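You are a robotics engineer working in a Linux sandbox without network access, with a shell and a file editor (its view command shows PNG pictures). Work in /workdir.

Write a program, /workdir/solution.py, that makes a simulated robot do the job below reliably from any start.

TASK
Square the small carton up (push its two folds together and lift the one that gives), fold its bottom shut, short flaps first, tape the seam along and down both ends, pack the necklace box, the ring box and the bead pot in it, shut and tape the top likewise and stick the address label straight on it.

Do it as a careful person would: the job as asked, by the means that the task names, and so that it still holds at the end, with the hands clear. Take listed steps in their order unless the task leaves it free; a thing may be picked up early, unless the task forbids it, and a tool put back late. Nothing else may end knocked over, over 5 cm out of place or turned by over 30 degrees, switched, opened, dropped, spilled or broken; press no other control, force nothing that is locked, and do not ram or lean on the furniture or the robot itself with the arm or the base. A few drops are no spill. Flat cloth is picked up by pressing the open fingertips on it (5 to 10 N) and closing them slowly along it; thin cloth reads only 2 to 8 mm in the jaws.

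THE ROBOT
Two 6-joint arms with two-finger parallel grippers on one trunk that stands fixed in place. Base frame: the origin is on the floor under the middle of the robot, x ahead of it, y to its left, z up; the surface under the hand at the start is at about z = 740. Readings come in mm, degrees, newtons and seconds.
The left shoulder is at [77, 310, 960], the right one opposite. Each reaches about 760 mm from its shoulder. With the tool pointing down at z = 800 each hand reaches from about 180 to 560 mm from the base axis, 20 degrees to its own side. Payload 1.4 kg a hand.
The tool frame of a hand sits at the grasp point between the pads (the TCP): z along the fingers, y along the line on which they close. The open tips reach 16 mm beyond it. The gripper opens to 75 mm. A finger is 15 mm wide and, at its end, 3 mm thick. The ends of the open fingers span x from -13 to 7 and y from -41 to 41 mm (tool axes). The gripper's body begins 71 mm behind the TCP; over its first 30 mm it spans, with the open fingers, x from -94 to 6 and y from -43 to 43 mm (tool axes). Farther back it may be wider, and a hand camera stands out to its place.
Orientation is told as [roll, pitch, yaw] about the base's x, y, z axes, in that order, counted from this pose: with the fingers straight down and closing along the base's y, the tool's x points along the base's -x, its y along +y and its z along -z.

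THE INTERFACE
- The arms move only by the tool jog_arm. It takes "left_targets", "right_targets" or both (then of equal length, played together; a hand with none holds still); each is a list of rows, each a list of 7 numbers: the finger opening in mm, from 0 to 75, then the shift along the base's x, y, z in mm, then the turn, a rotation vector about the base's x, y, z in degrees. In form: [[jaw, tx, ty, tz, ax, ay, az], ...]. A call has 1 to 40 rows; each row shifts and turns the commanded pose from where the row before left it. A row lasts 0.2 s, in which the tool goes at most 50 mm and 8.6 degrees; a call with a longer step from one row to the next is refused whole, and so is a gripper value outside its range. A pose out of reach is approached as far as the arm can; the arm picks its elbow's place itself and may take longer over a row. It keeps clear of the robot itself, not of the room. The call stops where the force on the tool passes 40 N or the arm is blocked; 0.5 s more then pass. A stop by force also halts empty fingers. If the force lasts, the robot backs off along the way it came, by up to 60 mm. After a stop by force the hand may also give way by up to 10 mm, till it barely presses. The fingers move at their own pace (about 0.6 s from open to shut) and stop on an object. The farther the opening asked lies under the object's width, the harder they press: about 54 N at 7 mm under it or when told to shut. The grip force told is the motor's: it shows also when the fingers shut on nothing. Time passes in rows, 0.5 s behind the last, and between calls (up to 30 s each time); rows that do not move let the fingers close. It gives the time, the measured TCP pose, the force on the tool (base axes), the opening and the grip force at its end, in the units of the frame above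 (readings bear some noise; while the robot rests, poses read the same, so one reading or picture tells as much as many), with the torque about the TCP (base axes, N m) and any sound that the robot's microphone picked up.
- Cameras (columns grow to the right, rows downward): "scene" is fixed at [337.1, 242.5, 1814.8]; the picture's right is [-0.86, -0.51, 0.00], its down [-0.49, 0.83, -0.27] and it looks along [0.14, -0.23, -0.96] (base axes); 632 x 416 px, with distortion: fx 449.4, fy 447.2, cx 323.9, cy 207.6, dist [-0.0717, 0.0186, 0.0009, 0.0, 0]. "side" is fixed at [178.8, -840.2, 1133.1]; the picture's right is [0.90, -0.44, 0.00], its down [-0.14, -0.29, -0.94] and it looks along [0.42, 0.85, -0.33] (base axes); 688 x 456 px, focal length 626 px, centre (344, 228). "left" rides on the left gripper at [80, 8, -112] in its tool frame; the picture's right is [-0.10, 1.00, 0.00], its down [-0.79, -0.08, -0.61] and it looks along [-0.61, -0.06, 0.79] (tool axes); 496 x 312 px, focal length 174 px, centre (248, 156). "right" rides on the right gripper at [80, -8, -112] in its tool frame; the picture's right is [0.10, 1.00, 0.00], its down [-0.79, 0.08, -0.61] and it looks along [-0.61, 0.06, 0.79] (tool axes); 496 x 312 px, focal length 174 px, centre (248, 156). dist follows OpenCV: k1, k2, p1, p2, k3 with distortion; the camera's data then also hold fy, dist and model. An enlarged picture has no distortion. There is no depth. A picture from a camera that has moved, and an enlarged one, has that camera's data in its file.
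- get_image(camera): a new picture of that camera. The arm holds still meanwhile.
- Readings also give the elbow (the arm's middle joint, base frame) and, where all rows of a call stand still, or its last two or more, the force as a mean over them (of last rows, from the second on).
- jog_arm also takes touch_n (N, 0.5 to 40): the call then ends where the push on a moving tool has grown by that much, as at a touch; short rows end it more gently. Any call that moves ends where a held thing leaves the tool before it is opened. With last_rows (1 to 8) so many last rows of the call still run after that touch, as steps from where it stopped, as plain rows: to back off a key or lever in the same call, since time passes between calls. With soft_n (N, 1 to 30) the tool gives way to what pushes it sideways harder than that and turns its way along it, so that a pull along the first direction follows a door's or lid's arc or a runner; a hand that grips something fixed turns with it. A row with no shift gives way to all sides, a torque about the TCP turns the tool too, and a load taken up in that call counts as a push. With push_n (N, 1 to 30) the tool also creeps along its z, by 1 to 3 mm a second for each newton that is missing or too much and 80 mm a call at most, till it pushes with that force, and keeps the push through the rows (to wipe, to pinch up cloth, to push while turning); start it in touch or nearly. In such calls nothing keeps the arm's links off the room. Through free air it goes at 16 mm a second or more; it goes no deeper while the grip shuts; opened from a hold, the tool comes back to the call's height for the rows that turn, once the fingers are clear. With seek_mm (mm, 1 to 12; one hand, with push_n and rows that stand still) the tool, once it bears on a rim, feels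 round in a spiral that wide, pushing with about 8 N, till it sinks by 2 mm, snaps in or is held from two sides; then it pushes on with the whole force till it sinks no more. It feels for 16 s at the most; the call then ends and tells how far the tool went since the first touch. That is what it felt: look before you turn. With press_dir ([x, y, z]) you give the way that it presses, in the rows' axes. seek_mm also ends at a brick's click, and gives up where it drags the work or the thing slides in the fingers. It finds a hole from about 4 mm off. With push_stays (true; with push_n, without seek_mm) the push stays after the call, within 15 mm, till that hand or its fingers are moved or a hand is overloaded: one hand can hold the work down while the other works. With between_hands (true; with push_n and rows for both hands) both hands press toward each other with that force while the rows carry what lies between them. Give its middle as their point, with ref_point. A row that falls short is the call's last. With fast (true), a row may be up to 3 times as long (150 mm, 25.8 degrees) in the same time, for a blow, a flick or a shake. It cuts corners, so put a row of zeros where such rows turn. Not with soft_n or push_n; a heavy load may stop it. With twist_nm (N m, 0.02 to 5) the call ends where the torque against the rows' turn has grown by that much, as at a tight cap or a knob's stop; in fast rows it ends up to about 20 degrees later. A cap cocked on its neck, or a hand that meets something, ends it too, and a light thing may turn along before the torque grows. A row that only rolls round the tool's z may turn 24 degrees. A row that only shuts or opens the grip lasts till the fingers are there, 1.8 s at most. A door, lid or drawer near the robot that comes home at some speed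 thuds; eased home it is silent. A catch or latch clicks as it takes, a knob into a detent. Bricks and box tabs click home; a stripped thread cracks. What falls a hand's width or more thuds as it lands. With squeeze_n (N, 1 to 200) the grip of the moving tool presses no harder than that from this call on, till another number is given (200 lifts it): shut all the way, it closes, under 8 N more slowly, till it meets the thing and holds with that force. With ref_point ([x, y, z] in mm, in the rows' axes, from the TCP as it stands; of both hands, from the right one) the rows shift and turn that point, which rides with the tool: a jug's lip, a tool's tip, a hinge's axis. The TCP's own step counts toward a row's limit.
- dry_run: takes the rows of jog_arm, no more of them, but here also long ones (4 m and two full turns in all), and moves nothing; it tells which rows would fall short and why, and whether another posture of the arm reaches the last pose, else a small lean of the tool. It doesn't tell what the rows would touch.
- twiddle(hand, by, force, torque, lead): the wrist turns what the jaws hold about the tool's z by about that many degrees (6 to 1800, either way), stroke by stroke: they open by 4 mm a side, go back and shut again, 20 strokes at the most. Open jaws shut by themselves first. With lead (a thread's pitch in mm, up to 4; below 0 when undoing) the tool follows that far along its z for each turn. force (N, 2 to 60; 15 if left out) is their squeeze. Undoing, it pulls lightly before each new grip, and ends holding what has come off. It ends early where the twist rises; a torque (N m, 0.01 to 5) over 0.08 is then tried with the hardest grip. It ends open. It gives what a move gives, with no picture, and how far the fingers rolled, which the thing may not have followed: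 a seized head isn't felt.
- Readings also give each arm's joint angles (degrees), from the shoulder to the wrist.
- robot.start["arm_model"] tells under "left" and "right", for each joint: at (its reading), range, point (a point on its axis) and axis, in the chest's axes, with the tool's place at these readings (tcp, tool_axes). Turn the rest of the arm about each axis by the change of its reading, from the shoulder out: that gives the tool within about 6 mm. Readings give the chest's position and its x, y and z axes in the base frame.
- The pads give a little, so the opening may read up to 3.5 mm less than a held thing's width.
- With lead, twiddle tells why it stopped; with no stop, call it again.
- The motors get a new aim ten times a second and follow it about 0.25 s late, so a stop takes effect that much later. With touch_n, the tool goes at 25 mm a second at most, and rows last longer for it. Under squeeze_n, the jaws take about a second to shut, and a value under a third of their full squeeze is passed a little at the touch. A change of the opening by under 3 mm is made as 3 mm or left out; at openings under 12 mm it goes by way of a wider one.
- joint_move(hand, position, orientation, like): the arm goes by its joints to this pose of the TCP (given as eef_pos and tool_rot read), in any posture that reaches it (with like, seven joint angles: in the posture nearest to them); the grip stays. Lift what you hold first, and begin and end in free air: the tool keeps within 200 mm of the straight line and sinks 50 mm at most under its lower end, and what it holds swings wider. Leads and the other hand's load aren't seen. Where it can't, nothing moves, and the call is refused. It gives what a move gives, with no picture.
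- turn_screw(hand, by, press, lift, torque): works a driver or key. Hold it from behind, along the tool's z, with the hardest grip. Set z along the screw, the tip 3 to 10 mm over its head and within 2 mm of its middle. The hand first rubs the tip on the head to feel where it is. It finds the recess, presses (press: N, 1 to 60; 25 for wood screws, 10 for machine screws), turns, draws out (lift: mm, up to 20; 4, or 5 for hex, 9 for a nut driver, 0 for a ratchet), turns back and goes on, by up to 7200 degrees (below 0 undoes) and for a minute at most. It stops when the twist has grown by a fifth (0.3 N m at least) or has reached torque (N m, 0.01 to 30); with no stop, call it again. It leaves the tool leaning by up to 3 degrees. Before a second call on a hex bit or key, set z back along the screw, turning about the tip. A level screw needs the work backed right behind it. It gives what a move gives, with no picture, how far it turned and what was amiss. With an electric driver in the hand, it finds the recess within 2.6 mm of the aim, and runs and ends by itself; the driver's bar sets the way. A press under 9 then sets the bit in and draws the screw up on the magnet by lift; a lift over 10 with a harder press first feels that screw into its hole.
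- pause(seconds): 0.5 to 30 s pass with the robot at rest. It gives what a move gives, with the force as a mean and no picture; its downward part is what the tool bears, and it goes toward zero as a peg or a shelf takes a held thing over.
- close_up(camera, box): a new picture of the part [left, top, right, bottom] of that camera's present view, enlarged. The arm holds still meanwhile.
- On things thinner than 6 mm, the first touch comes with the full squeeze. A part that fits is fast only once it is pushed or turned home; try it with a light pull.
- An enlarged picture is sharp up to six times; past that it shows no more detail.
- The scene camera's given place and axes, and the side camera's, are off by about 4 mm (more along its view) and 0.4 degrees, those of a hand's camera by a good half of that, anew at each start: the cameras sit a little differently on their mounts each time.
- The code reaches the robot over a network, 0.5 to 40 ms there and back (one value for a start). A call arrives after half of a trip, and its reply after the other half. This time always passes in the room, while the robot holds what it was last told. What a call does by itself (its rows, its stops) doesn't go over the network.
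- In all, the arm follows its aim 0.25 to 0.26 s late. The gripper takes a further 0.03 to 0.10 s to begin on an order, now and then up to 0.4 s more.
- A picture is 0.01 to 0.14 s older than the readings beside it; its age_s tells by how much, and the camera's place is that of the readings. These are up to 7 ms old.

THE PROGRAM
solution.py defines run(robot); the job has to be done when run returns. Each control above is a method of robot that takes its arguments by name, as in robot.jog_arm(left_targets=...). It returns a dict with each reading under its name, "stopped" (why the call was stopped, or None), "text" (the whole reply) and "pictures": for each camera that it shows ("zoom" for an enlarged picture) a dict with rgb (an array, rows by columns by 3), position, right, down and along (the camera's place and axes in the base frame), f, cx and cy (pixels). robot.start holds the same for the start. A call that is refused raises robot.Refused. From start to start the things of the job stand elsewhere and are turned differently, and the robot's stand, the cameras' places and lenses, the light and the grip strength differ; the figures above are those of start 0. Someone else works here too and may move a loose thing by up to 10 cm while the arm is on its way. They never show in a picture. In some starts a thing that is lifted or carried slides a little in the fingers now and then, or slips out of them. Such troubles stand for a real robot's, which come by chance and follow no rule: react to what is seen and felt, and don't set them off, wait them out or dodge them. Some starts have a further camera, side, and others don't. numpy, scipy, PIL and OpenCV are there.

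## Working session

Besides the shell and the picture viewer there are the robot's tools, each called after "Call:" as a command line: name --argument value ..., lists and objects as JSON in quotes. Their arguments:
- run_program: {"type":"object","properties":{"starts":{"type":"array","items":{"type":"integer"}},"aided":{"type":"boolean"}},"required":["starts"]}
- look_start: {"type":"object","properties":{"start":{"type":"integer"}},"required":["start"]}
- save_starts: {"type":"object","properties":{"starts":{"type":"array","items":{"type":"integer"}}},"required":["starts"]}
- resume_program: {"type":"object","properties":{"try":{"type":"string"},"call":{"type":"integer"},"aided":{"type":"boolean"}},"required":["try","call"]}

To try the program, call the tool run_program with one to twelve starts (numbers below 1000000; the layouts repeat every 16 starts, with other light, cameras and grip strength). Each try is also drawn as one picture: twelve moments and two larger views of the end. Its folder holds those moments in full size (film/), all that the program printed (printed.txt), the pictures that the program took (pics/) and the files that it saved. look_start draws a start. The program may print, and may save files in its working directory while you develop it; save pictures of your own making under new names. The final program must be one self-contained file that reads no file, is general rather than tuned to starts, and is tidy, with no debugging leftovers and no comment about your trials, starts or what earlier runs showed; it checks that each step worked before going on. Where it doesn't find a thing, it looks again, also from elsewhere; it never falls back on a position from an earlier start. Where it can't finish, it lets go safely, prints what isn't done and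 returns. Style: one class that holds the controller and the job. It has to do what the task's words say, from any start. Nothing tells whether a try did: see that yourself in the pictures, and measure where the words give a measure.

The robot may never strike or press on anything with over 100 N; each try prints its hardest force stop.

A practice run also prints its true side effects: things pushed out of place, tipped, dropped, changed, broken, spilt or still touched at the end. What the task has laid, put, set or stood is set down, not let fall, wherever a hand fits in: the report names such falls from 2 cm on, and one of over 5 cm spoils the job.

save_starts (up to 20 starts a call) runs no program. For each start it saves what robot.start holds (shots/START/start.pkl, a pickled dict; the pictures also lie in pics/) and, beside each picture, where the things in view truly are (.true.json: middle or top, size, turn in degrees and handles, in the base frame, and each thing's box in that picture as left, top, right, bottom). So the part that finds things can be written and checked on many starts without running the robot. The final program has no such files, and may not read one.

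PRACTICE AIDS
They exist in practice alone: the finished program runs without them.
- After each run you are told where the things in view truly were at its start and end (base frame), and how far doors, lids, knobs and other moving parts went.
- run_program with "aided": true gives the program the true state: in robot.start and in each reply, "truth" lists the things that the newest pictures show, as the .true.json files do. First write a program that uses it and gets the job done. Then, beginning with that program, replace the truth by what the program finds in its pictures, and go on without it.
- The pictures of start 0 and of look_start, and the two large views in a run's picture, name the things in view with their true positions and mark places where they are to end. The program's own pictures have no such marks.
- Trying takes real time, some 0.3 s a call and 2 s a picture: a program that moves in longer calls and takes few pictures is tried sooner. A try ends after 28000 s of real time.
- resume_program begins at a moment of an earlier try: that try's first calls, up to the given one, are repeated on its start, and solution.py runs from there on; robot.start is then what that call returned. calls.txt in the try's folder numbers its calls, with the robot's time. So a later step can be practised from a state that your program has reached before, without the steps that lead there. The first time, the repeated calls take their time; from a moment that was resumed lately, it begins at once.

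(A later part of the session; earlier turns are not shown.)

```bash
cd /workdir && cat src/06_things.py src/10_motion.py
```

```text
# -------------------------------------------------------------------- the things
# A thing's pose begins with x, y and yaw; its shape is a list of convex parts.

def placed(parts, x, y, yaw):
    return [part @ turn(Z, yaw).T + vec(x, y, TABLE) for part in parts]


def disc(x, y, radius, heights):
    return np.array([vec(x, y, z) + radius * level(a) for a in range(0, 360, 15) for z in heights])


def rigid(*parts):
    return lambda pose: placed(parts, *pose[:3])


def tipping(axis, *parts):
    """The shape of a thing that may have fallen over about an axis; its pose ends with the angle of that."""
    def shape(pose):
        tipped = [part @ turn(axis, pose[3]).T for part in parts]
        block = around(np.vstack(tipped), 0)
        return placed([part - block.p + Z * block.half for part in tipped], *pose[:3])

    return shape


def size_of(name, pose):
    return np.ptp(np.vstack(KINDS[name].shape((0, 0, 0, *pose[3:]))), axis=0)


def period_of(name, pose):
    return 180 if name in GOODS and pose[3] else KINDS[name].period


def panel(x0, z0, x1, z1, half):
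    return np.vstack([grid((x,), (-half, half), (z - 1.7, z + 1.7)) for x, z in ((x0, z0), (x1, z1))])


def carton(pose):
    """The opened carton: the middle of its walls (x, y, yaw of the seam), its tilt about the seam, how far its walls
    are off square, and how far its flaps are folded in: the upper ones (left, right, near, far), all lower ones."""
    x, y, yaw, tilt, skewed, *upper, lower = pose
    parts = []
    for out, (half, reach, hinge), angle in zip((-X, X, -Y, Y), ((72, 101.7, 47),) * 2 + ((102, 71.7, 50.5),) * 2, upper):
        along = np.cross(Z, out) * half
        for knots in ([(0, -hinge), (0, hinge)], *([(0, end * hinge), (70 * sin(a), end * (hinge + 70 * cos(a)))]
                                                   for end, a in ((1, angle), (-1, lower)))):
            parts.append(np.array([out * (reach - inward) + Z * z for inward, z in knots])[:, None]
                         + grid((-1, 1), (-1.7, 1.7), (-1.2, 1.2)) @ np.array([along, out, Z]))
    form = turn(X, -tilt) @ np.array([[1, -sin(skewed), 0], [0, cos(skewed), 0], [0, 0, 1]])
    parts = np.reshape(parts, (12, 16, 3)) @ form.T
    return placed(parts - Z * parts[..., 2].min(), x, y, yaw)


def carton_edges(view, pose):
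    """The pixels at which a view shows the edges of the standing carton's walls and flaps."""
    sheets = []
    for (wall, upper, lower), angle in zip(np.reshape(carton(pose), (4, 3, 2, 2, 4, 3)).mean(axis=4), pose[5:9]):
        foot = wall[0] if pose[9] else lower[1]
        sheets += [((wall[1, 0], *foot, wall[1, 1]), False), ((upper[0, 0], *upper[1], upper[0, 1]), bool(angle > 25))]
    canvas = np.zeros(view.light.shape, np.uint8)
    for points, closed in sorted(sheets, key=lambda sheet: np.mean(sheet[0], axis=0)[2]):
        outline = np.round((project(view, np.array(points)) - 0.5) * 16).astype(np.int32)
        cv2.fillConvexPoly(canvas, outline, 0, cv2.LINE_8, 4)
        cv2.polylines(canvas, [outline], closed, 1, 3, cv2.LINE_8, 4)
    return canvas > 0


def drum(x, z, radius, ys):
    return disc(x, z, radius, ys)[:, [0, 2, 1]]


# The tape gun's frame lies in the roller: x forward, y along the roller, z up as it is used.
# Its parts are listed from one side to the other.
GUN = (drum(-103.5, 57.3, 37.7, (-27.5,)),                                                                  # the hub
       np.vstack([grid((x,), (-24, 24), (z,)) for x, z in ((-55, 81), (-12, -6))]),                         # the loose tape
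       drum(0, 0, 13, (-25, 25)),                                                                           # the roller
       grid((-293, -164), (-15, 15), (19, 41)),                                                             # the handle
       drum(-103.5, 57.3, 54.5, (-27, 24)),                                                                 # the roll
       drum(-103.5, 57.3, 37.7, (24.5,)),                                                                   # the hub again
       np.vstack([grid((x,), (26, 29), zs) for x, zs in ((-183, (20, 70)), (-90, (14, 70)), (8, (-10, 5)))]))     # the plate


def gun_frame(pose, up=0.0):
    """The gun's frame, lifted by up; its pose ends with its roll and its pitch, both 0 if it lies on its plate."""
    G = turn(Z, pose[2]) @ turn(Y, pose[4]) @ turn(X, pose[3] - 90)
    return vec(*pose[:2] - G[:2] @ vec(-142, 0, 52), TABLE + up - (np.vstack(GUN) @ G[2]).min()), G


def gun(pose):
    roller, G = gun_frame(pose)
    return [roller + part @ G.T for part in GUN]


def ramp(values, low, high):
    return np.clip((values - low) / (high - low), 0, 1)


def patch_size(mask):
    """For each pixel of a mask, how many pixels its patch has."""
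    _, patches, stats, _ = cv2.connectedComponentsWithStats(mask.astype(np.uint8))
    return stats[patches, cv2.CC_STAT_AREA]


def paler(view, low, high):
    """What is paler than the table top, as far as the exposure lets that show; glare on the table itself is left out."""
    pale = ramp(view.light, min(low, view.glare - 0.09), min(high, view.glare - 0.02)).astype(np.float32)
    glaring = (pale > 0) & (patch_size(pale > 0) > 0.1 * pale.size)
    return pale * ~glaring


def table_colour(view):
    return (np.hypot(view.red, view.yellow) < 0.075) & (np.abs(view.light) < 0.45)


def card_colour(view):
    return ramp(view.yellow, 0.11, 0.18) * ramp(view.red, 0.1, 0.16) * ramp(view.red, 1.0, 0.8)


def label_colour(view):
    """The label is white, and its print counts as part of it."""
    white = cv2.morphologyEx(paler(view, 0.1, 0.22), cv2.MORPH_CLOSE, cv2.getStructuringElement(cv2.MORPH_ELLIPSE, (7, 7)))
    return np.where(patch_size(white < 0.9) < 2500, 1, white)


def gun_colour(view):
    """The gun's handle and hub are red, and its tape is brown."""
    return np.maximum(ramp(view.red - np.maximum(view.yellow, 0), 0.2, 0.3),
                      0.4 * ramp(np.minimum(view.red, view.yellow + 0.05), 0.17, 0.27))


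def pot_colour(view):
    """The pot's lid is pale, and the beads in it are pink."""
    pink = view.red - view.yellow
    beads = np.maximum(ramp(pink, 0.035, 0.065) * ramp(view.light, -0.8, -0.6),
                       ramp(pink, -0.02, 0.03) * ramp(view.red, 0.1, 0.16))
    return (1 - card_colour(view)) * np.maximum(paler(view, 0.25, 0.35), beads)


# For each thing: its shape, how much a pixel looks like it, after how many degrees it looks the same again,
# the ends of its pose in all the ways that it may rest, and the shades of its parts.
# The flat carton's pose is the middle of the wall that lies on the table, heading for the fold that has to come up.
Kind = namedtuple("Kind", "shape colour period rests shades", defaults=([()], None))
KINDS = {
    "tape gun": Kind(gun, gun_colour, 360, [(0, 0), (180, -5), (90, -6), (-90, -20)], (1, 0.4, 0.4, 1, 0.4, 1, 0)),
    "flat carton": Kind(rigid(panel(-97.5, 1.7, 99, 1.7, 121), panel(99, 1.7, 237, 6.5, 116.5), panel(-97, 5.5, 41, 10.5, 116.5),
                              panel(41, 11, 237.5, 11, 121), panel(-100, 3, 240, 9, 50)), card_colour, 180),
    "carton": Kind(carton, card_colour, 180),
    "feeder": Kind(rigid(grid((-60, 60), (-60, 60), (0, 73))),
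                   lambda view: np.maximum(ramp(view.light, -0.45, -0.65), 0.8 * label_colour(view)), 90),
    "label": Kind(rigid(grid((-45, 45), (-30, 30), (75,))), label_colour, 180),
    "necklace box": Kind(tipping(X, grid((-70, 70), (-22, 22), (0, 26))),
                         lambda view: ramp(view.yellow - view.red, 0.1, 0.18) * ramp(view.yellow, 0.14, 0.22),
                         180, [(0,), (90,)]),
    "ring box": Kind(tipping(Y, grid((-25, 25), (-25, 25), (0, 36))),
                     lambda view: np.maximum(ramp(view.yellow, -0.06, -0.14) * ramp(view.light, -0.2, -0.4),
                                             ramp(view.light, -0.7, -0.9)), 90, [(0,), (90,)]),
    "bead pot": Kind(tipping(Y, disc(0, 0, 24, (50, 55)), disc(0, 0, 22, (0, 36))), pot_colour, 15, [(0,), (90,)]),
}
# Grips on the gun's handle: the hand's slant, its camera's side (1: towards the roll) and the place along the gun.
TAPING_GRIP = 17, 1, -192
GUN_GRIPS = (25, -1, -208), TAPING_GRIP, (38, -1, -202), (10, -1, -222), (0, 1, -196), (-20, 1, -210)
GUN_ROUTE = vec(440, -440, 90, 0, 22), vec(440, -440, 180, 0, 22)        # its poses while it is turned round for taping
LABEL_ROOM = grid((-48, 48), (-33, 33), (45, 80))   # what the hands have to keep out of at the label on its feeder
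LABEL_HEIGHT = TABLE + 75
FIXED = ("feeder", "label", "tape gun")
# How each of the goods goes into the carton: its place along and across the seam, the side of the hand's camera,
# the hand's tilt and lean, and how deep and how far off its middle it is gripped.
Stow = namedtuple("Stow", "along across side tilt lean depth offset")
GOODS = {"necklace box": Stow(-10, 30, -1, 3, 10, 12, 0), "ring box": Stow(39, -26, 1, 10, -5, 13, 14),
         "bead pot": Stow(-21, -26, -1, 10, -5, 14, 0)}
# The table, the part of it where the instructions stand, and the robot's stand.
ROOM = [Block(vec(1000, 0, 0), np.eye(3), vec(780, 2000, TABLE)), Block(vec(1020, -200, TABLE), np.eye(3), vec(300, 450, 280)),
        Block(vec(0, 0, 460), np.eye(3), vec(110, 400, 480))]
MIDDLE = 480, -100, 0              # the pose from which a search of the whole table sets out
# The upper flaps in the order of folding: where the carton's pose holds their angle, and the angle that counts as folded.
FLAPS = {"right": (6, 46), "left": (5, 46), "far": (8, 26), "near": (7, 26)}
# Where the carton stands (x, y, the yaw of its seam) to have its bottom and its top folded, to be taped, and to be rolled over.
FOLDING = vec(465, -175, -54), vec(484, -192, -56)
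TAPING = vec(442, -104, -37)
LYING = vec(480, -160, -65)        # where it is best stood up from
ROLLING = vec(432, -192, -54), vec(425, -212, -54), vec(430, -235, -54)
# The part of the table that all this takes, and the part that both hands reach.
WORK = np.vstack([disc(*place[:2], share * radius, (TABLE + 8,))
                  for place, radius in ((TAPING, 175), (FOLDING[1], 130), (ROLLING[1], 150)) for share in (0.3, 0.55, 0.8, 1)])
HANDOVER = np.vstack([disc(385, 45, radius, (TABLE + 8,)) for radius in (20, 50, 80, 105)])


class Packer:
    def __init__(self, robot):
        self.robot = robot
        self.read = dict(robot.start)
        self.scene = robot.start["pictures"]["scene"]
        self.scene_error = NONE                                     # how far the scene camera is taken to be off its given place
        self.skew = {hand: np.zeros(12) for hand in SIDE}
        self.held = {hand: np.zeros((0, 3)) for hand in SIDE}       # points of what a hand carries, in its frame
        self.poses, self.things = {}, {}                            # what stands on the table, and blocks around it
        self.taken = {}                                             # for a hand: what it carries, from where, and the way there
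        self.gun_home = self.grip = self.pinch = None               # where the tape gun lay; how it and the label are held
        self.rolling = None                                         # the place for rolling the carton over
        self.former = None                                          # the carton's pose before the last step
        self.fussy = False                                          # whether, after a failure, it has to stand more exactly
        self.retry = 0                                              # how often the present step has failed before
        self.surveyed, self.seams, self.packed, self.labelled = False, 0, {}, False        # how far the job has got
        self.creased = set()                                        # the flaps that have been bent, each with its end's number
        self.top = None                                             # the table top's outline
        self.tints = {}                                             # the table top's colour in each camera
        self.overlooked = Counter()                                 # how often a hand's camera has missed a thing
        self.asked, self.way = {}, {}                               # the pose asked of each arm, and what it is meant to give
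        self.adrift = set()                                         # the arms whose asked pose is only roughly known
        for hand in SIDE:
            self.take_over(hand, min(75.0, self.read[hand + "_width"]))

    # ---------------------------------------------------------------- moving

    def call(self, name, **arguments):
        reply = getattr(self.robot, name)(**arguments)
        self.read.update(reply)
        return reply

    def reading(self, hand):
        turned = Rotation.from_euler("xyz", self.read[hand + "_tool_rot"], degrees=True).as_matrix()
        return np.array(self.read[hand + "_eef_pos"], float), turned @ DOWN

    def place(self, hand, q):
        """Where the tool truly is when the motors read these angles."""
        p, R = chain(hand, q + self.skew[hand][:6])[2:]
        return p + self.skew[hand][6:9], R

    def joints(self, hand, way):
        """The motors' angles that truly bring the tool to a way."""
        return joints_for(hand, way.p - self.skew[hand][6:9], way.R) - self.skew[hand][:6]

    def pose(self, hand):
        return self.place(hand, joints_for(hand, *self.reading(hand)))

    def tip(self, hand, at=TIP):
        p, R = self.pose(hand)
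        return p + R @ at

    def width(self, hand):
        return self.read[hand + "_width"]

    def strayed(self, hand):
        """Whether something keeps the hand from its way."""
        return norm(self.pose(hand)[0] - self.way[hand].p) > 35

    def take_over(self, hand, jaw):
        """Go on from where the hand is, as the robot does after a stop."""
        self.asked[hand] = self.reading(hand)
        self.way[hand] = Way(*self.pose(hand), jaw, NONE, NONE)
        self.adrift.update(SIDE)

    def anchor(self, hand):
        """Rows only shift the asked pose, so name it outright once the hand is in free air again."""
        p, R = self.asked[hand]
        self.call("joint_move", hand=hand, position=p.tolist(), like=list(self.read[hand + "_joint angles"]),
                  orientation=Rotation.from_matrix(R @ DOWN).as_euler("xyz", degrees=True).tolist())
        self.adrift.remove(hand)

    def command(self, hand, way):
        """The pose to ask of the soft arm so that it comes to lie, and to push, as the way says."""
        q = self.joints(hand, way)
        points, hinges, p, _ = chain(hand, q)
        give = np.degrees((np.cross(hinges, p - points) @ way.force / 1000 + hinges @ way.torque) / STIFF)
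        q = q + give * LAG / max(norm(chain(hand, q + give)[2] - p), LAG)
        wanted = chain(hand, q)[2]
        low, high = np.maximum(RANGE[:, 0] + 1.5, vec(-180, -180, BEND + 6, -180, -180, -180)), RANGE[:, 1] - 1.5
        for _ in range(3):                  # at a joint's end the others make up for the place
            if (q >= low).all() and (q <= high).all():
                break
            q = np.clip(q, low, high)
            points, hinges, p, _ = chain(hand, q)
            slopes = np.radians(np.cross(hinges, p - points)).T * ((q > low) & (q < high))
            q = q + np.linalg.solve(slopes.T @ slopes + np.diag([1.0, 1, 1, 4, 4, 4]), slopes.T @ (wanted - p))
        return chain(hand, np.clip(q, low, high))[2:]

    def move(self, left=None, right=None, speed=200.0, spin=40.0, rest=0, **options):
        """Take the hands through their ways together, on straight lines."""
        plans = {hand: [ways] if isinstance(ways, Way) else list(ways)
                 for hand, ways in (("left", left), ("right", right)) if ways is not None}
        stations = {hand: [(self.way[hand], self.asked[hand])] for hand in plans}
        for k in range(max(map(len, plans.values()))):
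            legs = {hand: (stations[hand][-1][0], plans[hand][min(k, len(plans[hand]) - 1)]) for hand in plans}
            seconds = max(max(norm(b.p - a.p) / speed, norm(turn_vector(b.R @ a.R.T)) / spin,
                              norm(self.command(hand, b)[0] - self.command(hand, a)[0]) / speed)
                          for hand, (a, b) in legs.items())
            count = max(1, int(np.ceil(seconds / 0.2 - 1e-6)))
            for step in range(1, count + 1):
                self.add_station(stations, {hand: between(*legs[hand], step / count) for hand in plans})
        for line in stations.values():
            line += line[-1:] * rest
        for first in range(0, len(next(iter(stations.values()))) - 1, 40):
            self.play({hand: line[first:first + 41] for hand, line in stations.items()}, options)

    def go(self, hand, ways, **options):
        self.move(**{hand: ways}, **options)

    def add_station(self, stations, ways):
        """Append one step for each hand, cut into as many rows as the robot's limits ask for."""
        goals = {hand: self.command(hand, way) for hand, way in ways.items()}
        starts = {hand: stations[hand][-1][1] for hand in ways}
        steps = {hand: (goals[hand][0] - starts[hand][0], turn_vector(goals[hand][1] @ starts[hand][1].T)) for hand in ways}
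        count = int(max(max(norm(shift) / 49, norm(twist) / 8.5) for shift, twist in steps.values())) + 1
        for hand, (shift, twist) in steps.items():
            p, R = starts[hand]
            stations[hand] += [(ways[hand], (p + shift * k / count, turn(twist, k / count) @ R)) for k in range(1, count + 1)]

    def play(self, stations, options):
        rows = {hand + "_targets": [[float(way.jaw), *map(float, p - p0), *map(float, turn_vector(R @ R0.T))]
                                    for (_, (p0, R0)), (way, (p, R)) in zip(line, line[1:])]
                for hand, line in stations.items()}
        reply = self.call("jog_arm", **rows, **options)
        short = re.search(r"out of reach[^\n]*?row (\d+)", reply["text"])
        for hand, line in stations.items():
            self.way[hand], self.asked[hand] = line[min(int(short.group(1)), len(line) - 1) if short else -1]
            if reply["stopped"]:
                self.take_over(hand, self.way[hand].jaw)
        if reply["stopped"] or short:
            raise Trouble(f"an arm was stopped ({reply['stopped'] or 'out of reach'})")

    def shifted(self, hand, by=NONE, **changes):
        """The hand's present way, shifted and without its push."""
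        return self.way[hand]._replace(**{"p": self.way[hand].p + by, "force": NONE, "torque": NONE, **changes})

    def settle(self, hand, way, at=TIP, within=1.5):
        """Go to a way through free air, and make up for what the joints' friction leaves over."""
        aim = way
        for _ in range(3):
            self.go(hand, aim, speed=100, rest=1)
            miss = way.p + way.R @ at - self.tip(hand, at)
            if norm(miss) < within or norm(miss) > 15:
                break
            aim = aim._replace(p=aim.p + miss)
        return aim.p - way.p

    # ---------------------------------------------------------------- finding a path

    def hand_points(self, hand, p, R, jaw):
        return np.vstack([p + np.vstack([*hand_parts(jaw), self.held[hand]]) @ R.T, wrist_motor(hand, p, R)])

    def room(self, hand, q, jaw):
        """How far a posture keeps from each obstacle, less the distance that is wanted there."""
        other, way = OTHER[hand], self.way[OTHER[hand]]
        p, R = self.place(hand, q)
        points, theirs = np.vstack([self.hand_points(hand, p, R, jaw), p + TIPS @ R.T]), self.hand_points(other, *way[:3])
        arm, their_arm = spine(hand, q), spine(other, self.joints(other, way))
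        return vec(*[min(outside(points, block) - 22, outside(arm[14:], block) - 55)
                     for block in sum(self.things.values(), ROOM)],
                   norm(arm[:, None] - their_arm).min() - 165, norm(points[:, None] - theirs).min() - 40,
                   norm(points[:, None] - their_arm).min() - 70, norm(theirs[:, None] - arm).min() - 70,
                   norm(points[:, None] - arm[:14]).min() - 70, 3 * leeway(hand, q) - 9)

    def fits(self, hand, way):
        return self.room(hand, self.joints(hand, way), way.jaw).min() > 0

    def others(self, *names):
        return [other for other in self.things if other not in names]

    def gap(self, points, names):
        """How far some points keep from the named things."""
        return min([outside(points, block) for name in names for block in self.things.get(name, ())] + [100])

    def ease(self, hand, ways, names=()):
        """The least leeway of the arm, or the least gap between the hand and the named things, in some ways."""
        return min(min(leeway(hand, self.joints(hand, way)), self.gap(self.hand_points(hand, *way[:3]), names)) for way in ways)

    def reaching(self, hand, points, R):
        """Tool axes that are tilted outwards just enough to reach all of some points with the fingertips."""
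        across = np.cross(unit((points[0] - vec(60, 300 * SIDE[hand], 0)) * vec(1, 1, 0)), Z)
        tilted = [turn(across, tilt) @ R for tilt in range(0, 46, 3)]
        return max(tilted, key=lambda R: min(self.ease(hand, [touch(point, R) for point in points]), 7))

    def path(self, hand, goal, upright, via):
        """Ways that lead to a goal around all obstacles: those given, or others that turn the joints evenly."""
        start = self.way[hand]
        ends = [self.joints(hand, way) for way in (start, goal)]
        if leeway(hand, ends[1]) < 0:
            raise Trouble(f"the {hand} arm can't reach its goal")
        jaws = [self.width(hand)] * 2 if len(self.held[hand]) else [max(start.jaw, goal.jaw), goal.jaw]
        least = [np.minimum(self.room(hand, q, jaw), 0) - 3 for q, jaw in zip(ends, jaws)]

        def postures(knots, step):
            return [q for a, b in zip(knots, knots[1:]) for q in np.linspace(a, b, int(np.abs(b - a).max() / step) + 2)[1:]]

        def clear(q, slack):
            R = self.place(hand, q)[1]
            if upright and (R @ start.R.T)[2, 2] < cos(35):
                return False
            away = [np.abs(q - end).max() for end in ends]
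            wanted = np.minimum(*[np.minimum(low + 0.8 * angle, 0) for low, angle in zip(least, away)])
            wanted[:-1] = np.minimum(wanted[:-1], -slack)
            return (self.room(hand, q, jaws[np.argmin(away)]) >= wanted).all()

        def raised(way, height, aside=NONE):
            inward = unit((vec(60, 300 * SIDE[hand], 0) - way.p) * vec(1, 1, 0))
            return self.joints(hand, way._replace(p=way.p + aside + Z * height + inward * 0.4 * max(height - 80, 0)))

        if via and all(clear(self.joints(hand, way), 9) for way in via):
            return via
        if via: log('via blocked')
        random = np.random.default_rng(0)
        routes = [[]] + [[raised(start, a), raised(goal, b)] for a, b in product((0, 50, 110, 160, 210), repeat=2)]
        routes += [[raised(start, a, 60 * level(bearing)), raised(goal, b, 60 * level(bearing) * (b > 100))]
                   for a, b, bearing in product((80, 160, 220), (0, 50, 160), range(0, 360, 60))]
        halfway = (ends[0] + ends[1]) / 2
        routes += [[halfway + random.normal(size=6) * vec(15, 25, 25, 30, 25, 10) * (1 + k / 400)] for k in range(600)]
        routes += [[end + random.normal(size=6) * vec(15, 20, 20, 25, 20, 10) for end in ends] for _ in range(900)]
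        routes = [[ends[0], *route, ends[1]] for route in routes]
        routes.sort(key=lambda knots: norm(np.diff(knots, axis=0) * vec(2, 2, 2, 1, 1, 0.5)).sum())
        for slack, knots in product((0, 9), routes):
            if all(clear(q, slack) for part in (knots[1:-1], postures(knots, 15), postures(knots, 3)) for q in part):
                places = [self.place(hand, q) for q in postures(knots, 8)]
                return [between(start, goal, (k + 1) / len(places))._replace(p=p, R=R) for k, (p, R) in enumerate(places[:-1])]
        raise Trouble(f"no free path for the {hand} arm")

    def travel(self, hand, goal, upright=False, via=()):
        """Go to a way through free air; upright keeps the hand's load level."""
        self.go(hand, [*self.path(hand, goal, upright, via), goal], speed=240, spin=42)
        if self.strayed(hand):
            raise Trouble(f"the {hand} hand is caught on something")
        if hand in self.adrift:
            self.anchor(hand)

    def approach(self, left, right):
        """Bring both hands to their ways, one after the other."""
        goals = {"left": left, "right": right}
        first = max(SIDE, key=lambda hand: self.room(hand, self.joints(hand, goals[hand]), goals[hand].jaw)[-6:-2].min())
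        if self.room(first, self.joints(first, goals[first]), goals[first].jaw)[-6:-2].min() < -20:
            self.park(OTHER[first])
        for hand in (first, OTHER[first]):
            self.travel(hand, goals[hand])
        self.confirm()

    def park(self, *hands):
        """Take hands out of the work's and the scene camera's way."""
        for hand in hands:
            side = SIDE[hand]
            way = touch(vec(230, 540 * side, 990), turn(Z, 50 * side) @ turn(Y, -20) @ DOWN, 0 if len(self.held[hand]) else 75)
            if norm(way.p - self.way[hand].p) > 10:
                self.travel(hand, way)
```

```bash
cd /workdir && cat src/30_goods.py src/55_pack.py src/80_job.py
```

```text
    # ---------------------------------------------------------------- handling the goods

    def grips(self, hand, name, pose, depth, tilts=range(-40, 41, 8), offsets=(0,)):
        """The ways to grip one of the goods, the best first, each with how much room it leaves."""
        _, width, height = size_of(name, pose)
        depth = 28 if pose[3] else min(depth, height - 7)
        others = self.others(name, "flat carton" * bool(pose[3]))
        found = []
        for yaw, tilt, offset in product(pose[2] + np.arange(0, 360, period_of(name, pose)), tilts, offsets):
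            point = vec(*pose[:2], TABLE + height - depth) - level(yaw) * offset * (not pose[3])
            way = touch(point, grasp_axes(level(yaw), tilt), width + 20)
            ways = [way._replace(p=way.p + Z * up) for up in (0, 30, 70)]
            free = min(self.ease(hand, ways, others), min(self.hand_points(hand, *way[:3])[:, 2]) - TABLE + 2)
            found.append((min(free, 6) + 0.2 * min(self.ease(hand, ways), 20) - 0.03 * abs(tilt) - 0.08 * abs(offset), free, way))
        return [grip[1:] for grip in sorted(found, key=lambda grip: -grip[0])]

    def pick(self, hand, name, plan):
        """Grip a thing where it is seen; plan(pose) gives the way of the grip and what is to follow."""
        for attempt in range(6):
            planned = self.poses[name]
            way, sequel = plan(planned)
            self.travel(hand, way._replace(p=way.p + Z * 70, jaw=75))
            if not self.is_there(hand, name, 7 + 3 * attempt):
                continue
            pose = self.poses[name]
            way = carried(way, planned, pose)
            self.go(hand, way._replace(p=way.p + Z * 55))
            miss = self.settle(hand, way._replace(p=way.p + Z * 40))
            if not self.is_there(hand, name, 12):
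                continue
            self.go(hand, way._replace(p=way.p + miss), speed=80, rest=1)
            self.go(hand, self.shifted(hand, jaw=0), rest=5, squeeze_n=15)
            if name == "tape gun":
                self.go(hand, self.shifted(hand), rest=3, squeeze_n=200)
            if np.abs(self.width(hand) + 1 - (vec(22, 31) if name == "tape gun" else size_of(name, pose))).min() < 4:
                self.take(hand, name, pose)
                return sequel
            self.overlooked[hand, name] = 0
            self.let_go(hand, 75)
            self.go(hand, self.shifted(hand, Z * 70))
        raise Trouble(f"the {name} can't be gripped")

    def take(self, hand, name, pose):
        """Note that a hand holds a thing that it has gripped on the table."""
        p, R = self.pose(hand)
        self.know(name, pose)
        self.held[hand] = (np.vstack([corners(block) for block in self.things[name]]) - p) @ R
        self.taken[hand] = name, pose, self.way[hand]
        self.know(name, None)

    def shift(self, name, spots):
        """Carry one of the goods to the first spot, of those that spots(pose) gives, that suits."""
        others = self.others(name)

        def plan(hand, pose):
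            grips = self.grips(hand, name, pose, 22, offsets=(0, 30, -30) if name == "necklace box" else (0,))
            goals = spots(pose)
            for need, (free, grip) in product((5, 1), grips[:6]):
                for goal in goals if free >= need else ():
                    way = carried(grip, pose, goal)._replace(jaw=grip.jaw - 4)
                    if self.ease(hand, [way, way._replace(p=way.p + Z * 70)], others) > need:
                        return grip, (goal, way._replace(jaw=0))
            raise Trouble(f"there is no way to move the {name}")

        hand = max(SIDE, key=lambda hand: min(self.grips(hand, name, self.poses[name], 19)[0][0], 6 if hand == "left" else 5))
        self.park(OTHER[hand])
        goal, way = self.pick(hand, name, partial(plan, hand))
        self.go(hand, self.shifted(hand, Z * 12), speed=60)
        self.set_down(hand, name, goal, way)

    def set_down(self, hand, name, pose, way):
        self.travel(hand, way._replace(p=way.p + Z * 14), upright=True)
        self.go(hand, way._replace(p=way.p + self.settle(hand, way._replace(p=way.p + Z * 8)), force=-Z), speed=30, rest=1)
        self.let_go(hand, min(self.width(hand) + 17, 75))
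        self.know(name, pose)
        self.go(hand, self.shifted(hand, Z * 70))

    def let_go(self, hand, jaw):
        self.go(hand, self.shifted(hand, jaw=jaw), rest=3, squeeze_n=200)
        self.held[hand] = np.zeros((0, 3))
        self.taken.pop(hand, None)

    def vacant(self, name, pose, margin):
        """Whether a thing would stand well on the table and apart from all other things."""
        block = around(np.vstack(KINDS[name].shape(pose)), pose[2])
        points = block.p + grid(np.linspace(-1, 1, 7), (-1, 0, 1), (-1,)) * block.half @ block.R.T + Z * 4
        return min(map(self.inland, points)) > 12 and self.gap(points, self.others(name)) > margin

    def shared_spots(self, name, pose):
        """Free spots that both hands reach."""
        goals = [vec(*goal, pose[3]) for goal in grid(range(300, 481, 20), range(-20, 121, 20), pose[2] + np.arange(-90, 91, 30))]
        goals.sort(key=lambda goal: norm((goal[:3] - (380, 35, pose[2])) * vec(1, 1, 0.2)))
        return [goal for goal in goals if self.vacant(name, goal, 25)]

    @staticmethod
    def in_zone(zone, name, pose):
        return outside(zone, around(np.vstack(KINDS[name].shape(pose)), pose[2])) < 25

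    def in_the_way(self, zone, but=None):
        """Those of the goods that stand close to some points on the table."""
        return [name for name in GOODS if name != but and name in self.poses and self.in_zone(zone, name, self.poses[name])]

    def clear_away(self, zone, but=None):
        """Put the goods aside that are in the way; what the left hand doesn't reach, the right one brings nearer to it."""
        wide = grown(zone, 6)
        for _ in range(7):
            if not self.in_the_way(zone, but):
                return
            name = max(self.in_the_way(zone, but), key=lambda name: self.grips("left", name, self.poses[name], 19)[0][0])

            def spots(pose):
                places = grid(range(300, 560, 20), range(100, 460, 20), pose[2] + vec(0, -45, 45))
                goals = [vec(*place, pose[3]) for place in places]
                goals.sort(key=lambda goal: norm((goal - pose)[:3] * vec(1, 1, 0.3)) + 0.5 * norm(goal[:2] - (330, 120)))
                goals = [goal for goal in goals if self.vacant(name, goal, 15) and not self.in_zone(wide, name, goal)]
                goals.sort(key=lambda goal: not self.vacant(name, goal, 32))
                return goals + self.shared_spots(name, pose)

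            self.shift(name, spots)
        raise Trouble("the goods can't be put aside")


    # ---------------------------------------------------------------- packing

    def pack(self, name):
        """Set one of the goods on the carton's floor with the right hand; the left one brings it within reach."""
        stow = GOODS[name]

        def grip(pose):
            return self.grips("right", name, pose, stow.depth, (stow.tilt,), (stow.offset,))[0]

        def plan(pose):
            room, way = grip(pose)
            if room < 1:
                raise Trouble(f"the {name} is out of reach")
            return way, way.p + way.R @ TIP - vec(*pose[:2], TABLE)

        def spots(pose):
            return [goal for goal in self.shared_spots(name, pose)[:90] if grip(goal)[0] > 8]

        if grip(self.poses[name])[0] < 4:
            if len(spots(self.poses[name])) < 8:
                self.clear_away(HANDOVER, but=name)
            self.shift(name, spots)
        self.park("left")
        height = self.pick("right", name, plan)[2]
        self.go("right", self.shifted("right", Z * 12), speed=60)
        middle, seam, across = self.frame()
        along = stow.along - stow.side * stow.offset

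        def way(up, aside, lean, jaw=0.0):
            point = middle + seam * along + across * aside + Z * (8 + height + up)
            return touch(point, grasp_axes(stow.side * seam, stow.tilt, stow.side * lean), jaw)

        path = ((192, 8, 16), (140, 8, 10), (90, 0.3 * stow.across, 2), (38, 0.4 * stow.across, 0),
                *((up, stow.across, stow.lean) for up in (33, 8)))
        self.travel("right", way(*path[0]), upright=True)
        self.confirm()
        self.go("right", way(*path[1]), speed=70)
        for _ in range(3):
            self.go("right", [way(*step) for step in path[2:]], speed=70, rest=1)
            self.go("right", way(0, *path[-1][1:])._replace(force=-Z), speed=30, rest=1)
            miss = self.tip("right") - self.way["right"].p - self.way["right"].R @ TIP; log('down', along, miss @ np.column_stack([seam, across, Z]))
            if miss[2] < 9:
                break
            self.go("right", [way(*step) for step in path[:1:-1]], speed=70)
            along -= 6 * np.sign(miss @ seam)           # the hand sits on a flap's edge, and its fingers swing to that side
        else:
            raise Trouble(f"the {name} doesn't get down to the carton's floor")
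        jaw, felt = self.width("right") + 10, self.width("right") > 35
        self.let_go("right", jaw)
        self.go("right", [way(*step, jaw) for step in path[::-1]], speed=90)
        if not self.packed_in(name, felt):
            raise Trouble(f"the {name} isn't seen in the carton")

    def packed_in(self, name, felt=False):
        """Look into the carton for one of the goods, and note it if it is seen there or was felt between the fingers there."""
        x, y, yaw = self.poses["carton"][:3]
        kind, stow = KINDS[name], GOODS[name]
        view = self.look_at("right", vec(x, y, TABLE + 40), 300, heights=(82, 88))
        floor, mouth = placed([grid((-100, 100), (-70, 70), (z,)) for z in (8, 175)], x, y, yaw)

        def shape(pose, name=name):
            return [part + Z * 8 for part in KINDS[name].shape(pose)]

        others = [grown(part, 3) for other, pose in self.packed.items() for part in shape(pose, other)]
        known = view.free & (silhouette(view, [mouth]) > 0) & (silhouette(view, others) == 0)
        sight = view, kind.colour(view) * (1 - card_colour(view)), known
        place = placed([vec(stow.along, stow.across, 0)], x, y, yaw)[0][:2]
        guesses = [search(sight, shape, (*place, yaw, tilt), yaw + np.arange(-45, 46 + tilt, 15), [floor]) for tilt in (0, 90)]
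        pose, _, misfit = min((fit([sight], shape, guess, (12, 12, 6)) for guess in guesses), key=lambda found: found[2])
        log('inside', name, (pose[:3] - (x, y, yaw)) @ turn(Z, yaw), pose[3], misfit)
        if misfit < 0.5 or felt:
            self.packed[name] = pose if misfit < 0.5 else vec(*place, yaw, 0)
        return name in self.packed

    def recover(self, name):
        """Find a thing that has slipped out of the hand: in the open carton, or else on the table."""
        if not (name in GOODS and self.seams and self.poses["carton"][-1] and self.packed_in(name)):
            self.park("right")
            self.hunt(name)


    # ---------------------------------------------------------------- the job

    def stands_at(self, place):
        off = self.poses["carton"][:3] - place
        share = 0.8 if self.fussy else 1.5 if any(place is folding for folding in FOLDING) else 1
        return norm(off[:2]) < 13 * share and abs(off[2]) < 5 * share

    def next_step(self):
        """What the state of the work asks for next, and the method that does it; None when all is done."""
        if not self.surveyed:
            return "find all things", self.survey
        for name in (*GOODS, "tape gun"):
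            if name not in self.poses and name not in self.packed:
                return f"find the {name}", partial(self.recover, name)
        if self.poses["tape gun"][3]:
            return "turn the fallen tape gun back", partial(self.move_gun, self.ready_place)
        if self.seams < 2 and not self.gun_ready(self.poses["tape gun"]):
            return "lay the tape gun ready", partial(self.move_gun, self.ready_place)
        if "carton" not in self.poses and "flat carton" not in self.poses:
            return "find the flat carton", self.measure_flat
        if "carton" not in self.poses:
            return "square the carton up", self.square_up
        (tilt, skewed, lower), flaps = self.poses["carton"][[3, 4, 9]].round(), self.unfolded()
        end, folding = ("top", FOLDING[1]) if self.seams else ("bottom", FOLDING[0])
        waiting = [name for name in GOODS if name not in self.packed]
        if not lower and self.in_the_way(WORK):
            return "put the goods aside", partial(self.clear_away, WORK)
        if tilt and skewed > 28:
            return "square the carton up", self.reopen
        if tilt or not (self.seams or len(flaps) < 4 or self.stands_at(folding)):
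            return f"stand the carton with its {end} up", self.stand
        if self.seams == 2:
            off = self.poses["tape gun"] - self.gun_home
            if not self.labelled:
                return "stick the label on", self.stick_label
            if norm(off[:2]) > 25 or abs(nearest(off[2], 0)) > 15:
                return "put the tape gun back", partial(self.move_gun, lambda home: home)
            return None
        if self.seams and not lower:
            place, what, action = self.rolling, "roll the carton over", self.roll_over
        elif self.seams and waiting:
            place, what, action = folding, f"pack the {waiting[0]}", partial(self.pack, waiting[0])
        elif flaps:
            fold = self.fold_short if flaps[0] in SIDE else self.fold_long
            place, what, action = folding, f"fold the {end}'s {flaps[0]} flap", partial(fold, flaps[0])
        else:
            place, what, action = TAPING, f"tape the {end}", self.tape
        if not self.stands_at(place):
            return f"slide the carton to where it can {what}", partial(self.slide, place)
        return what, action

    def review(self):
        """Park the hands and look where the loose things are now."""
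        self.park(*sorted(SIDE, key=lambda hand: -self.way[hand].p[2]))
        if "carton" in self.poses:
            self.measure()
        view = self.overview()
        for name in (*GOODS, "tape gun"):
            for within in (0, 150) if name in self.poses else ():
                pose, misfit = self.locate(name, [view], self.poses[name], within, turns=None if name in GOODS else 45)
                if misfit < 0.35:
                    if norm((pose - self.poses[name])[:2]) > (8 if name in GOODS else 20):
                        self.know(name, pose); log('moved', name, pose, misfit)
                    break

    def back_off(self):
        """After a failure: draw the hands back from what they touch, and put down what they still carry."""
        for hand in SIDE:
            self.go(hand, self.shifted(hand), rest=8)
            if self.strayed(hand):
                self.go(hand, self.shifted(hand, self.pose(hand)[0] - self.way[hand].p), speed=80)
            if not len(self.held[hand]) or hand in self.taken and self.width(hand) < 12:
                self.let_go(hand, min(max(self.way[hand].jaw, self.width(hand) + 20), 75))
            for step in [-self.way[hand].R[:, 2] * 50] * (hand not in self.taken) + [Z * 30] * 7:
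                way = self.shifted(hand, step)
                if self.gap(self.hand_points(hand, *self.way[hand][:3]), self.things) < 15 and self.ease(hand, [way]) > 2:
                    self.go(hand, way, speed=80)
        for hand, (name, pose, way) in list(self.taken.items()):
            if name == "tape gun":
                self.lay_gun(pose)
            else:
                self.set_down(hand, name, pose, way)

    def attempt(self, action):
        """Do something; gives whether it went without trouble."""
        try:
            action()
            return True
        except (Trouble, ValueError, self.robot.Refused) as trouble:
            print(f"trouble: {trouble}")
            return False

    def insist(self, action, remedy=lambda: None):
        """Try something up to three times, with a remedy after each failure; gives whether it worked."""
        for _ in range(3):
            if self.attempt(action):
                return True
            self.attempt(remedy)
        return False

    def work(self):
        """Do step after step and look at the result of each; one that fails is begun anew, up to eight times."""
        tries, failures = Counter(), Counter()
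        while step := self.next_step():
            what, action = step
            tries[what] += 1
            if tries[what] > 20 or failures[what] > 8:
                break
            self.former, self.retry = self.poses.get("carton"), failures[what]
            failed = not self.attempt(action)
            self.fussy = failed and not self.fussy
            if failed:
                failures[what] += 1
                self.insist(self.back_off)
            if self.surveyed and not self.insist(self.review, self.back_off):
                break
        for hand in SIDE:
            if len(self.held[hand]) and hand not in self.taken:
                self.attempt(partial(self.let_go, hand, 75))
        self.attempt(partial(self.park, *SIDE))
        print(f"Not done: {what}, and all that follows it." if step else "The carton is packed, taped and labelled.")
```

```bash
cd /workdir && cat src/50_carton.py
```

```text
    # ---------------------------------------------------------------- handling the opened carton

    def frame(self):
        """The point on the table under the carton's middle, the seam's direction, and the direction across it."""
        x, y, yaw = self.poses["carton"][:3]
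        return vec(x, y, TABLE), level(yaw), level(yaw + 90)

    def expect(self, **changes):
        """Note what a step should have changed on the carton."""
        names = ("x", "y", "yaw", "tilt", "skewed", "left", "right", "near", "far", "lower")
        self.know("carton", [changes.get(name, value) for name, value in zip(names, self.poses["carton"])])

    def unfolded(self):
        """The upper flaps that are still to be folded, in their order."""
        return [name for name, (k, folded) in FLAPS.items() if self.poses["carton"][k] < folded]

    def with_flaps(self, view, pose):
        """The standing carton's pose, with those upper flaps corrected whose edges are not where they should be."""
        steps = np.hypot(*[cv2.morphologyEx(tone, cv2.MORPH_GRADIENT, np.ones((3, 3))) for tone in (view.light, 2 * view.red)])
        evidence, pose = (ramp(steps, 0, 0.2) - 0.5) * view.free, pose.copy()
        for name, (k, folded) in reversed(FLAPS.items()):
            if (self.seams, name) not in self.creased or name in SIDE and pose[7:9].max() > 15:
                continue
            angles = np.arange(-8, 97 if k < 7 else 61, 4)
            scores = vec(*[evidence[carton_edges(view, (*pose[:k], angle, *pose[k + 1:]))].sum() for angle in angles])
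            expected, doubt = (angles >= folded, 30) if pose[k] >= folded else (np.abs(angles - pose[k]) < 9, 60)
            if scores.max() > scores[expected].max() + doubt:
                pose[k] = angles[scores.argmax()]
        return pose

    def measure(self):
        """Measure the carton with the scene camera; of the states that it may be in, take the one that fits best."""
        expected = self.poses["carton"]
        view = self.overview(vec(*expected[:2], TABLE + 100), 700)

        def match(guess, within=170):
            spread = (12, 12, 5, 0, 2 if self.seams or guess[6] > 45 else 8)
            return self.locate("carton", [view], guess, within, spread, turns=30, but=("flat carton",))

        pose, misfit = match(expected)
        shut = 90 * bool(self.seams)
        others = []
        if self.former is not None and np.abs(self.former - expected)[[3, 7, 9]].max() > 45:
            others += [match(self.former)]
        if misfit > 0.1:
            others += [match((*expected[:3], 90, 0, *[shut] * 4, 0)), match((*expected[:3], 0, 0, 0, 0, 0, 0, shut))]
        for other, worse in others:
            if worse < misfit - 0.015:
                log('   other', other, round(worse, 3), 'against', pose, round(misfit, 3))
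                pose, misfit = other, worse
        if "flat carton" in self.poses:
            flat, worse = self.locate("flat carton", [view], self.poses["flat carton"], 130, turns=30, but=("carton",))
            self.know("flat carton", flat if worse < misfit else None)
            if worse < misfit:
                return self.know("carton", None)
        if not pose[3] and pose[7] < 80 and ((seen := self.with_flaps(view, pose)) != pose).any():
            log('   flaps', seen, 'against', pose)
            pose, misfit = match(seen, 0)
        self.misfit = misfit
        if misfit > 0.3:
            raise Trouble("the carton isn't seen in any state that it should be in")
        self.know("carton", pose)

    def stand(self):
        """Pinch a long flap and stand the carton at its place; one that lies on its side is tipped on to its far end."""
        x, y, yaw, tilt, skewed = self.poses["carton"][:5]
        goal, lower = FOLDING[bool(self.seams)], 90 * bool(self.seams)
        skews = (skewed, 0) if self.seams else (-skewed if tilt else skewed, -18)        # a standing carton springs back further

        def pinch(slant, swing, along, share=0.0, jaw=0.0, back=0.0, up=0.0):
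            angle, skew = 90 - tilt * (1 - share), np.interp(share, (0, 1), skews)
            *place, course = vec(x, y, yaw) + (goal - (x, y, yaw)) * share
            seam, across = level(course), level(course + 90)
            middle = vec(*place, TABLE + up + 73 * cos(angle) + (52 + 70 * cos(lower)) * sin(angle))
            flap = -across * (102 + back) + Z * (72 * cos(skew) + 0.1 * back) - seam * (along + 72 * sin(skew))
            R = turn(-seam, angle + slant * (1 - share)) @ axes(cos(swing) * across + sin(swing) * seam, across)
            return touch(middle + turn(-seam, angle) @ flap, R, jaw, at=vec(0, 0, 12))

        def room(grip):
            return min(self.ease("left", [pinch(*grip), pinch(*grip, back=50), pinch(*grip, 0.35, up=25)]), 6)

        grip = max(((slant, swing, along) for along, swing in product((30, 0), (60, 66))
                    for slant in (range(15, 43, 3) if tilt else (0, -8, 8))), key=room); log('pinch', grip, room(grip))
        if room(grip) < 2:
            return self.slide(LYING if tilt else goal)
        pinch = partial(pinch, *grip)
        self.travel("left", pinch(0, 50, 50))
        self.confirm()
        self.go("left", pinch(0, 50), speed=100, rest=1)
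        self.go("left", pinch(0), rest=4)
        if self.width("left") < 1:
            raise Trouble("the flap wasn't caught")
        arc = [pinch(share, up=np.interp(share, (0, 0.2, 1), (10, 25, 20))) for share in np.linspace(0, 1, 7)]
        self.go("left", arc, speed=120)
        self.go("left", pinch(1)._replace(force=-2 * Z), speed=30, rest=2)
        self.expect(x=goal[0], y=goal[1], yaw=goal[2], tilt=0, skewed=skews[1], left=0, right=0, near=0, far=-3, lower=lower)
        self.go("left", pinch(1, 50), rest=2)
        self.go("left", pinch(1, 50, 70))

    def rim(self):
        """The middle of the carton's upper face, once that is shut."""
        return self.frame()[0] + Z * (106.5 + 69 * cos(self.poses["carton"][-1]))

    def fold_short(self, hand):
        """Fold the short flap on a hand's side in, so far that it stays there; the other hand backs the opposite wall."""
        middle, seam, across = self.rim() - Z * 7, *self.frame()[1:]
        other, inward = OTHER[hand], seam * SIDE[hand]
        hinge = (seam * 101.7 + across * 14) * SIDE[hand]
        tools = {"left": axes(turn(seam, 20) @ (seam * sin(30) - Z * cos(30)), -across),
                 "right": axes(turn(seam, 32) @ (-seam * sin(3) - Z * cos(3)), -across)}

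        def ways(angle, force=0.0, gap=0.0, up=0.0):
            along, onto = inward * sin(angle) + Z * cos(angle), inward * cos(angle) - Z * sin(angle)
            level_force = force * max(cos(angle), 0)
            fold = touch(middle - hinge + along * (59 if force else 55) - onto * 3 + Z * up, tools[hand], 36,
                         onto * force - Z * 0.3 * level_force, vec(0, -18 * np.sign(tools[hand][:, 1] @ inward), 16))
            back = touch(middle + hinge + inward * (5 + gap) + Z * (1.3 * up - 14), tools[other], 0, -inward * level_force)
            return (fold, back) if hand == "left" else (back, fold)

        self.approach(*ways(-15, gap=18, up=60))
        self.move(*ways(-15, gap=18), speed=100, rest=1)
        self.creased.add((self.seams, hand))
        steps = ((0, 1), (10, 3.5), (20, 5.5), (30, 6), (45, 6), (60, 6), (75, 6), (90, 6), (105, 5), (118, 5), (129, 6))
        self.move(*zip(*[ways(*step) for step in steps]), speed=40, rest=1)
        if self.strayed(hand):
            raise Trouble("the flap isn't felt under the finger")
        self.expect(skewed=0, **{hand: 70})
        self.move(*zip(*[ways(angle, gap=12) for angle in (120, 100, 80, 60, 40)], ways(30, gap=12, up=50)), speed=80)

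    def fold_long(self, name):
        """Pinch the far or the near long flap and fold it; the right hand keeps the short ones under the first."""
        middle, seam, across = self.rim(), *self.frame()[1:]
        side, start = 1 if name == "far" else -1, max(self.poses["carton"][FLAPS[name][0]], 0)

        def hold(up, along=55, roll=0, down=0.0, aside=12):
            R = turn(across, roll) @ axes(turn(seam, 33) @ -Z, -across)
            finger = vec(0, 39 * np.sign(R[:, 1] @ seam), 16)
            return touch(middle + seam * along - across * aside + Z * up, R, 75, -Z * down, finger)

        def pinch(angle, jaw=0.0, down=0.0, twist=0.0, back=0.0):
            T, forward = turn(seam, side * angle), -Z * cos(72) + seam * sin(72)
            point = middle - Z * 3.5 + side * across * 70 - seam * 82 + T @ (Z * 54 + side * across * 2 - forward * back)
            way = touch(point, T @ axes(forward, -Z), jaw, -Z * down, at=vec(0, 0, 12))
            return way._replace(torque=way.torque + side * seam * twist)

        def bend(*steps, **options):
            self.go("left", [pinch(max(angle, start), 0, *push) for angle, *push in steps], speed=60, spin=30, **options)
            log('bend', steps[-1], self.width("left"), self.pose("left")[0] - self.way["left"].p, turn_vector(self.pose("left")[1] @ self.way["left"].R.T))
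            if not 1 < self.width("left") < 4.5 or self.strayed("left"):
                raise Trouble("the flap is jammed or has slipped out")

        self.approach(pinch(start, 45, back=60), hold(110) if side == 1 else self.way["right"])
        self.go("left", pinch(start, 45), speed=100, rest=1)
        self.go("left", pinch(start), rest=3)
        if self.width("left") < 1:
            raise Trouble("the flap wasn't caught")
        self.creased.add((self.seams, name))
        if side == 1:       # one finger takes the right flap down, and only then can the other one reach over the left flap
            bend((0, 4.5))
            self.go("right", [hold(45, roll=22), hold(0, 54, 22, 2), hold(0, 38, 22, 1)], speed=70)
            along = 38 - np.clip((self.tip("right") - self.way["right"].p - self.way["right"].R @ TIP) @ seam, 0, 12)
            self.go("right", [hold(0, along, 22, 1), hold(-4, along, 8), hold(-10, 38)], speed=70)
        bend((0, 7), (15, 7, 0.3), (30, 5, 0.15))
        bend((45, 5))
        if side == 1:
            self.go("right", hold(110, 39, aside=30))
            self.park("right")
        bend((60, 5), (84, 4.5), rest=2)
        self.expect(left=85, right=85, **{name: 38})
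        self.go("left", [pinch(60, 0, 3), pinch(42)])
        self.go("left", pinch(42, 34), rest=1)
        self.go("left", pinch(42, 34, back=45))

    def prod(self, hand, path, half, pivot=False):
        """How a fingertip on a wall takes its end of an axle through some points, each with a yaw.

        A pivot touches with one corner only. Gives how much room that leaves, and the hand's way for a point, a yaw,
        a gap to the wall and a force."""
        body = np.vstack(hand_parts(0)) - TIP
        body = body[body[:, 2] < 0] / norm(body[body[:, 2] < 0])[:, None]

        def way(R, point, yaw, gap=0.0, force=0.0):
            inward, R = level(yaw) * SIDE[hand], turn(Z, yaw) @ R
            return touch(point - inward * (half + gap), R, 0, inward * force, max(TIPS, key=lambda at: inward @ R @ at))

        def slope(R):           # by how many degrees the hand keeps off the wall
            return -np.degrees((SIDE[hand] * body @ R[0]).max())

        def merit(R):
            ways = [way(R, *path[k], 20) for k in (0, 2, -1)]
            points = np.vstack([self.hand_points(hand, *way[:3]) for way in ways])
            free = min(outside(points, block) - wanted for block, wanted in zip(ROOM, (8, 0, 40)))
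            pointed = 2.5 * np.diff(np.sort(SIDE[hand] * TIPS @ R[0]))[-1] if pivot else free
            return min(self.ease(hand, ways, self.others("carton")), free, slope(R), pointed)

        options = [axes(level(90 - 90 * SIDE[hand] + swing) * cos(pitch) - Z * sin(pitch), Z) @ turn(Z, roll)
                   for swing, pitch, roll in product(range(-60, 31, 6), (15, 25, 35, 45), range(0, 360, 15))]
        room, R = max(((merit(R), R) for R in options if slope(R) > 4), key=lambda option: option[0])
        return room, partial(way, R)

    def carry(self, options, force, pivot=False):
        """Move the carton between two fingertips; the options are paths for the axle, each with half of its length.

        Gives whether there was room for one of them."""
        found = []
        for path, half in options:
            rooms, hands = zip(*[self.prod(hand, path, half, pivot) for hand in SIDE])
            found.append((min(rooms), hands, path))
            if min(rooms) > 5:
                break
        room, hands, path = max(found, key=lambda option: option[0]); log('axle', len(found), room)
        if room < 0.5:
            return False

        def ways(*where):
            return [way(*where) for way in hands]

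        self.approach(*ways(*path[0], 22))
        self.move(*ways(*path[0], 8), speed=80)
        self.move(*ways(*path[0], 0, force), speed=30, rest=1)
        self.move(*zip(*[ways(*step, 0, force) for step in path]), speed=50, rest=1)
        self.move(*zip(ways(*path[-1]), ways(*path[-1], 22)), speed=70)
        return True

    def slide(self, goal):
        """Slide the carton to a place, by its ends or else by its long walls."""
        height, holds = self.rim()[2] - 55, ((0, -25, 103.5), (-90, 0, 73.5), (-90, -50, 73.5), (0, 20, 103.5))
        if self.poses["carton"][3]:
            height, holds = TABLE + 65, ((0, 0, 103.5), (0, -30, 103.5), (0, 30, 103.5))
        line = np.linspace(self.poses["carton"][:3], goal, 5)
        if not self.carry([([(vec(x, y, height) + aside * level(yaw + swing + 90), yaw + swing) for x, y, yaw in line], half)
                           for swing, aside, half in holds], 5):
            return self.shove(goal)
        self.expect(x=goal[0], y=goal[1], yaw=goal[2])

    def shove(self, goal):
        """Push a carton that only one hand reaches some way towards a place."""
        x, y, yaw, tilt, *_, lower = self.poses["carton"]
        start, found = vec(x, y, TABLE + (65 if tilt else 55 + 30 * cos(lower))), []
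        for hand, (swing, half) in product(SIDE, ((0, 103.5), (-90, 73.5))[:1 if tilt else 2]):
            inward = level(yaw + swing) * SIDE[hand]
            length = min(inward[:2] @ (goal[:2] - (x, y)), 80)
            if length > 8:
                path = [(start + inward * along, yaw + swing) for along in np.linspace(0, length, 5)]
                room, way = self.prod(hand, path, half)
                found += [(length, hand, way, path)] * bool(room > 1)
        if not found:
            raise Trouble("the carton is out of reach")
        _, hand, way, path = max(found, key=lambda option: option[0]); log('shove', hand, path[0], path[-1])
        self.travel(hand, way(*path[0], 22))
        self.confirm()
        self.go(hand, [way(*path[0], 8), *(way(*step, 0, 1) for step in path)], speed=40, rest=1)
        self.expect(x=path[-1][0][0], y=path[-1][0][1])
        self.go(hand, [way(*path[-1]), way(*path[-1], 22)], speed=70)

    def roll_over(self):
        """Lift the carton, which stands on its open flaps, by an axle near its front, and let it swing down on its back."""
        middle, _, across = self.frame()
        yaw = self.poses["carton"][2]
        path = ((-43, 120), (-43, 150), (-43, 190), (-35, 188), (-10, 177), (20, 163), (45, 148), (60, 132), (65, 113))
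        if not self.carry([([(middle + across * forward + Z * up, yaw) for forward, up in path], 103.5)], 8, pivot=True):
            raise Trouble("there is no room to roll the carton over")
        self.know("carton", (*(middle + across * 70)[:2], yaw, 90, 0, 90, 90, 90, 90, 0))
```

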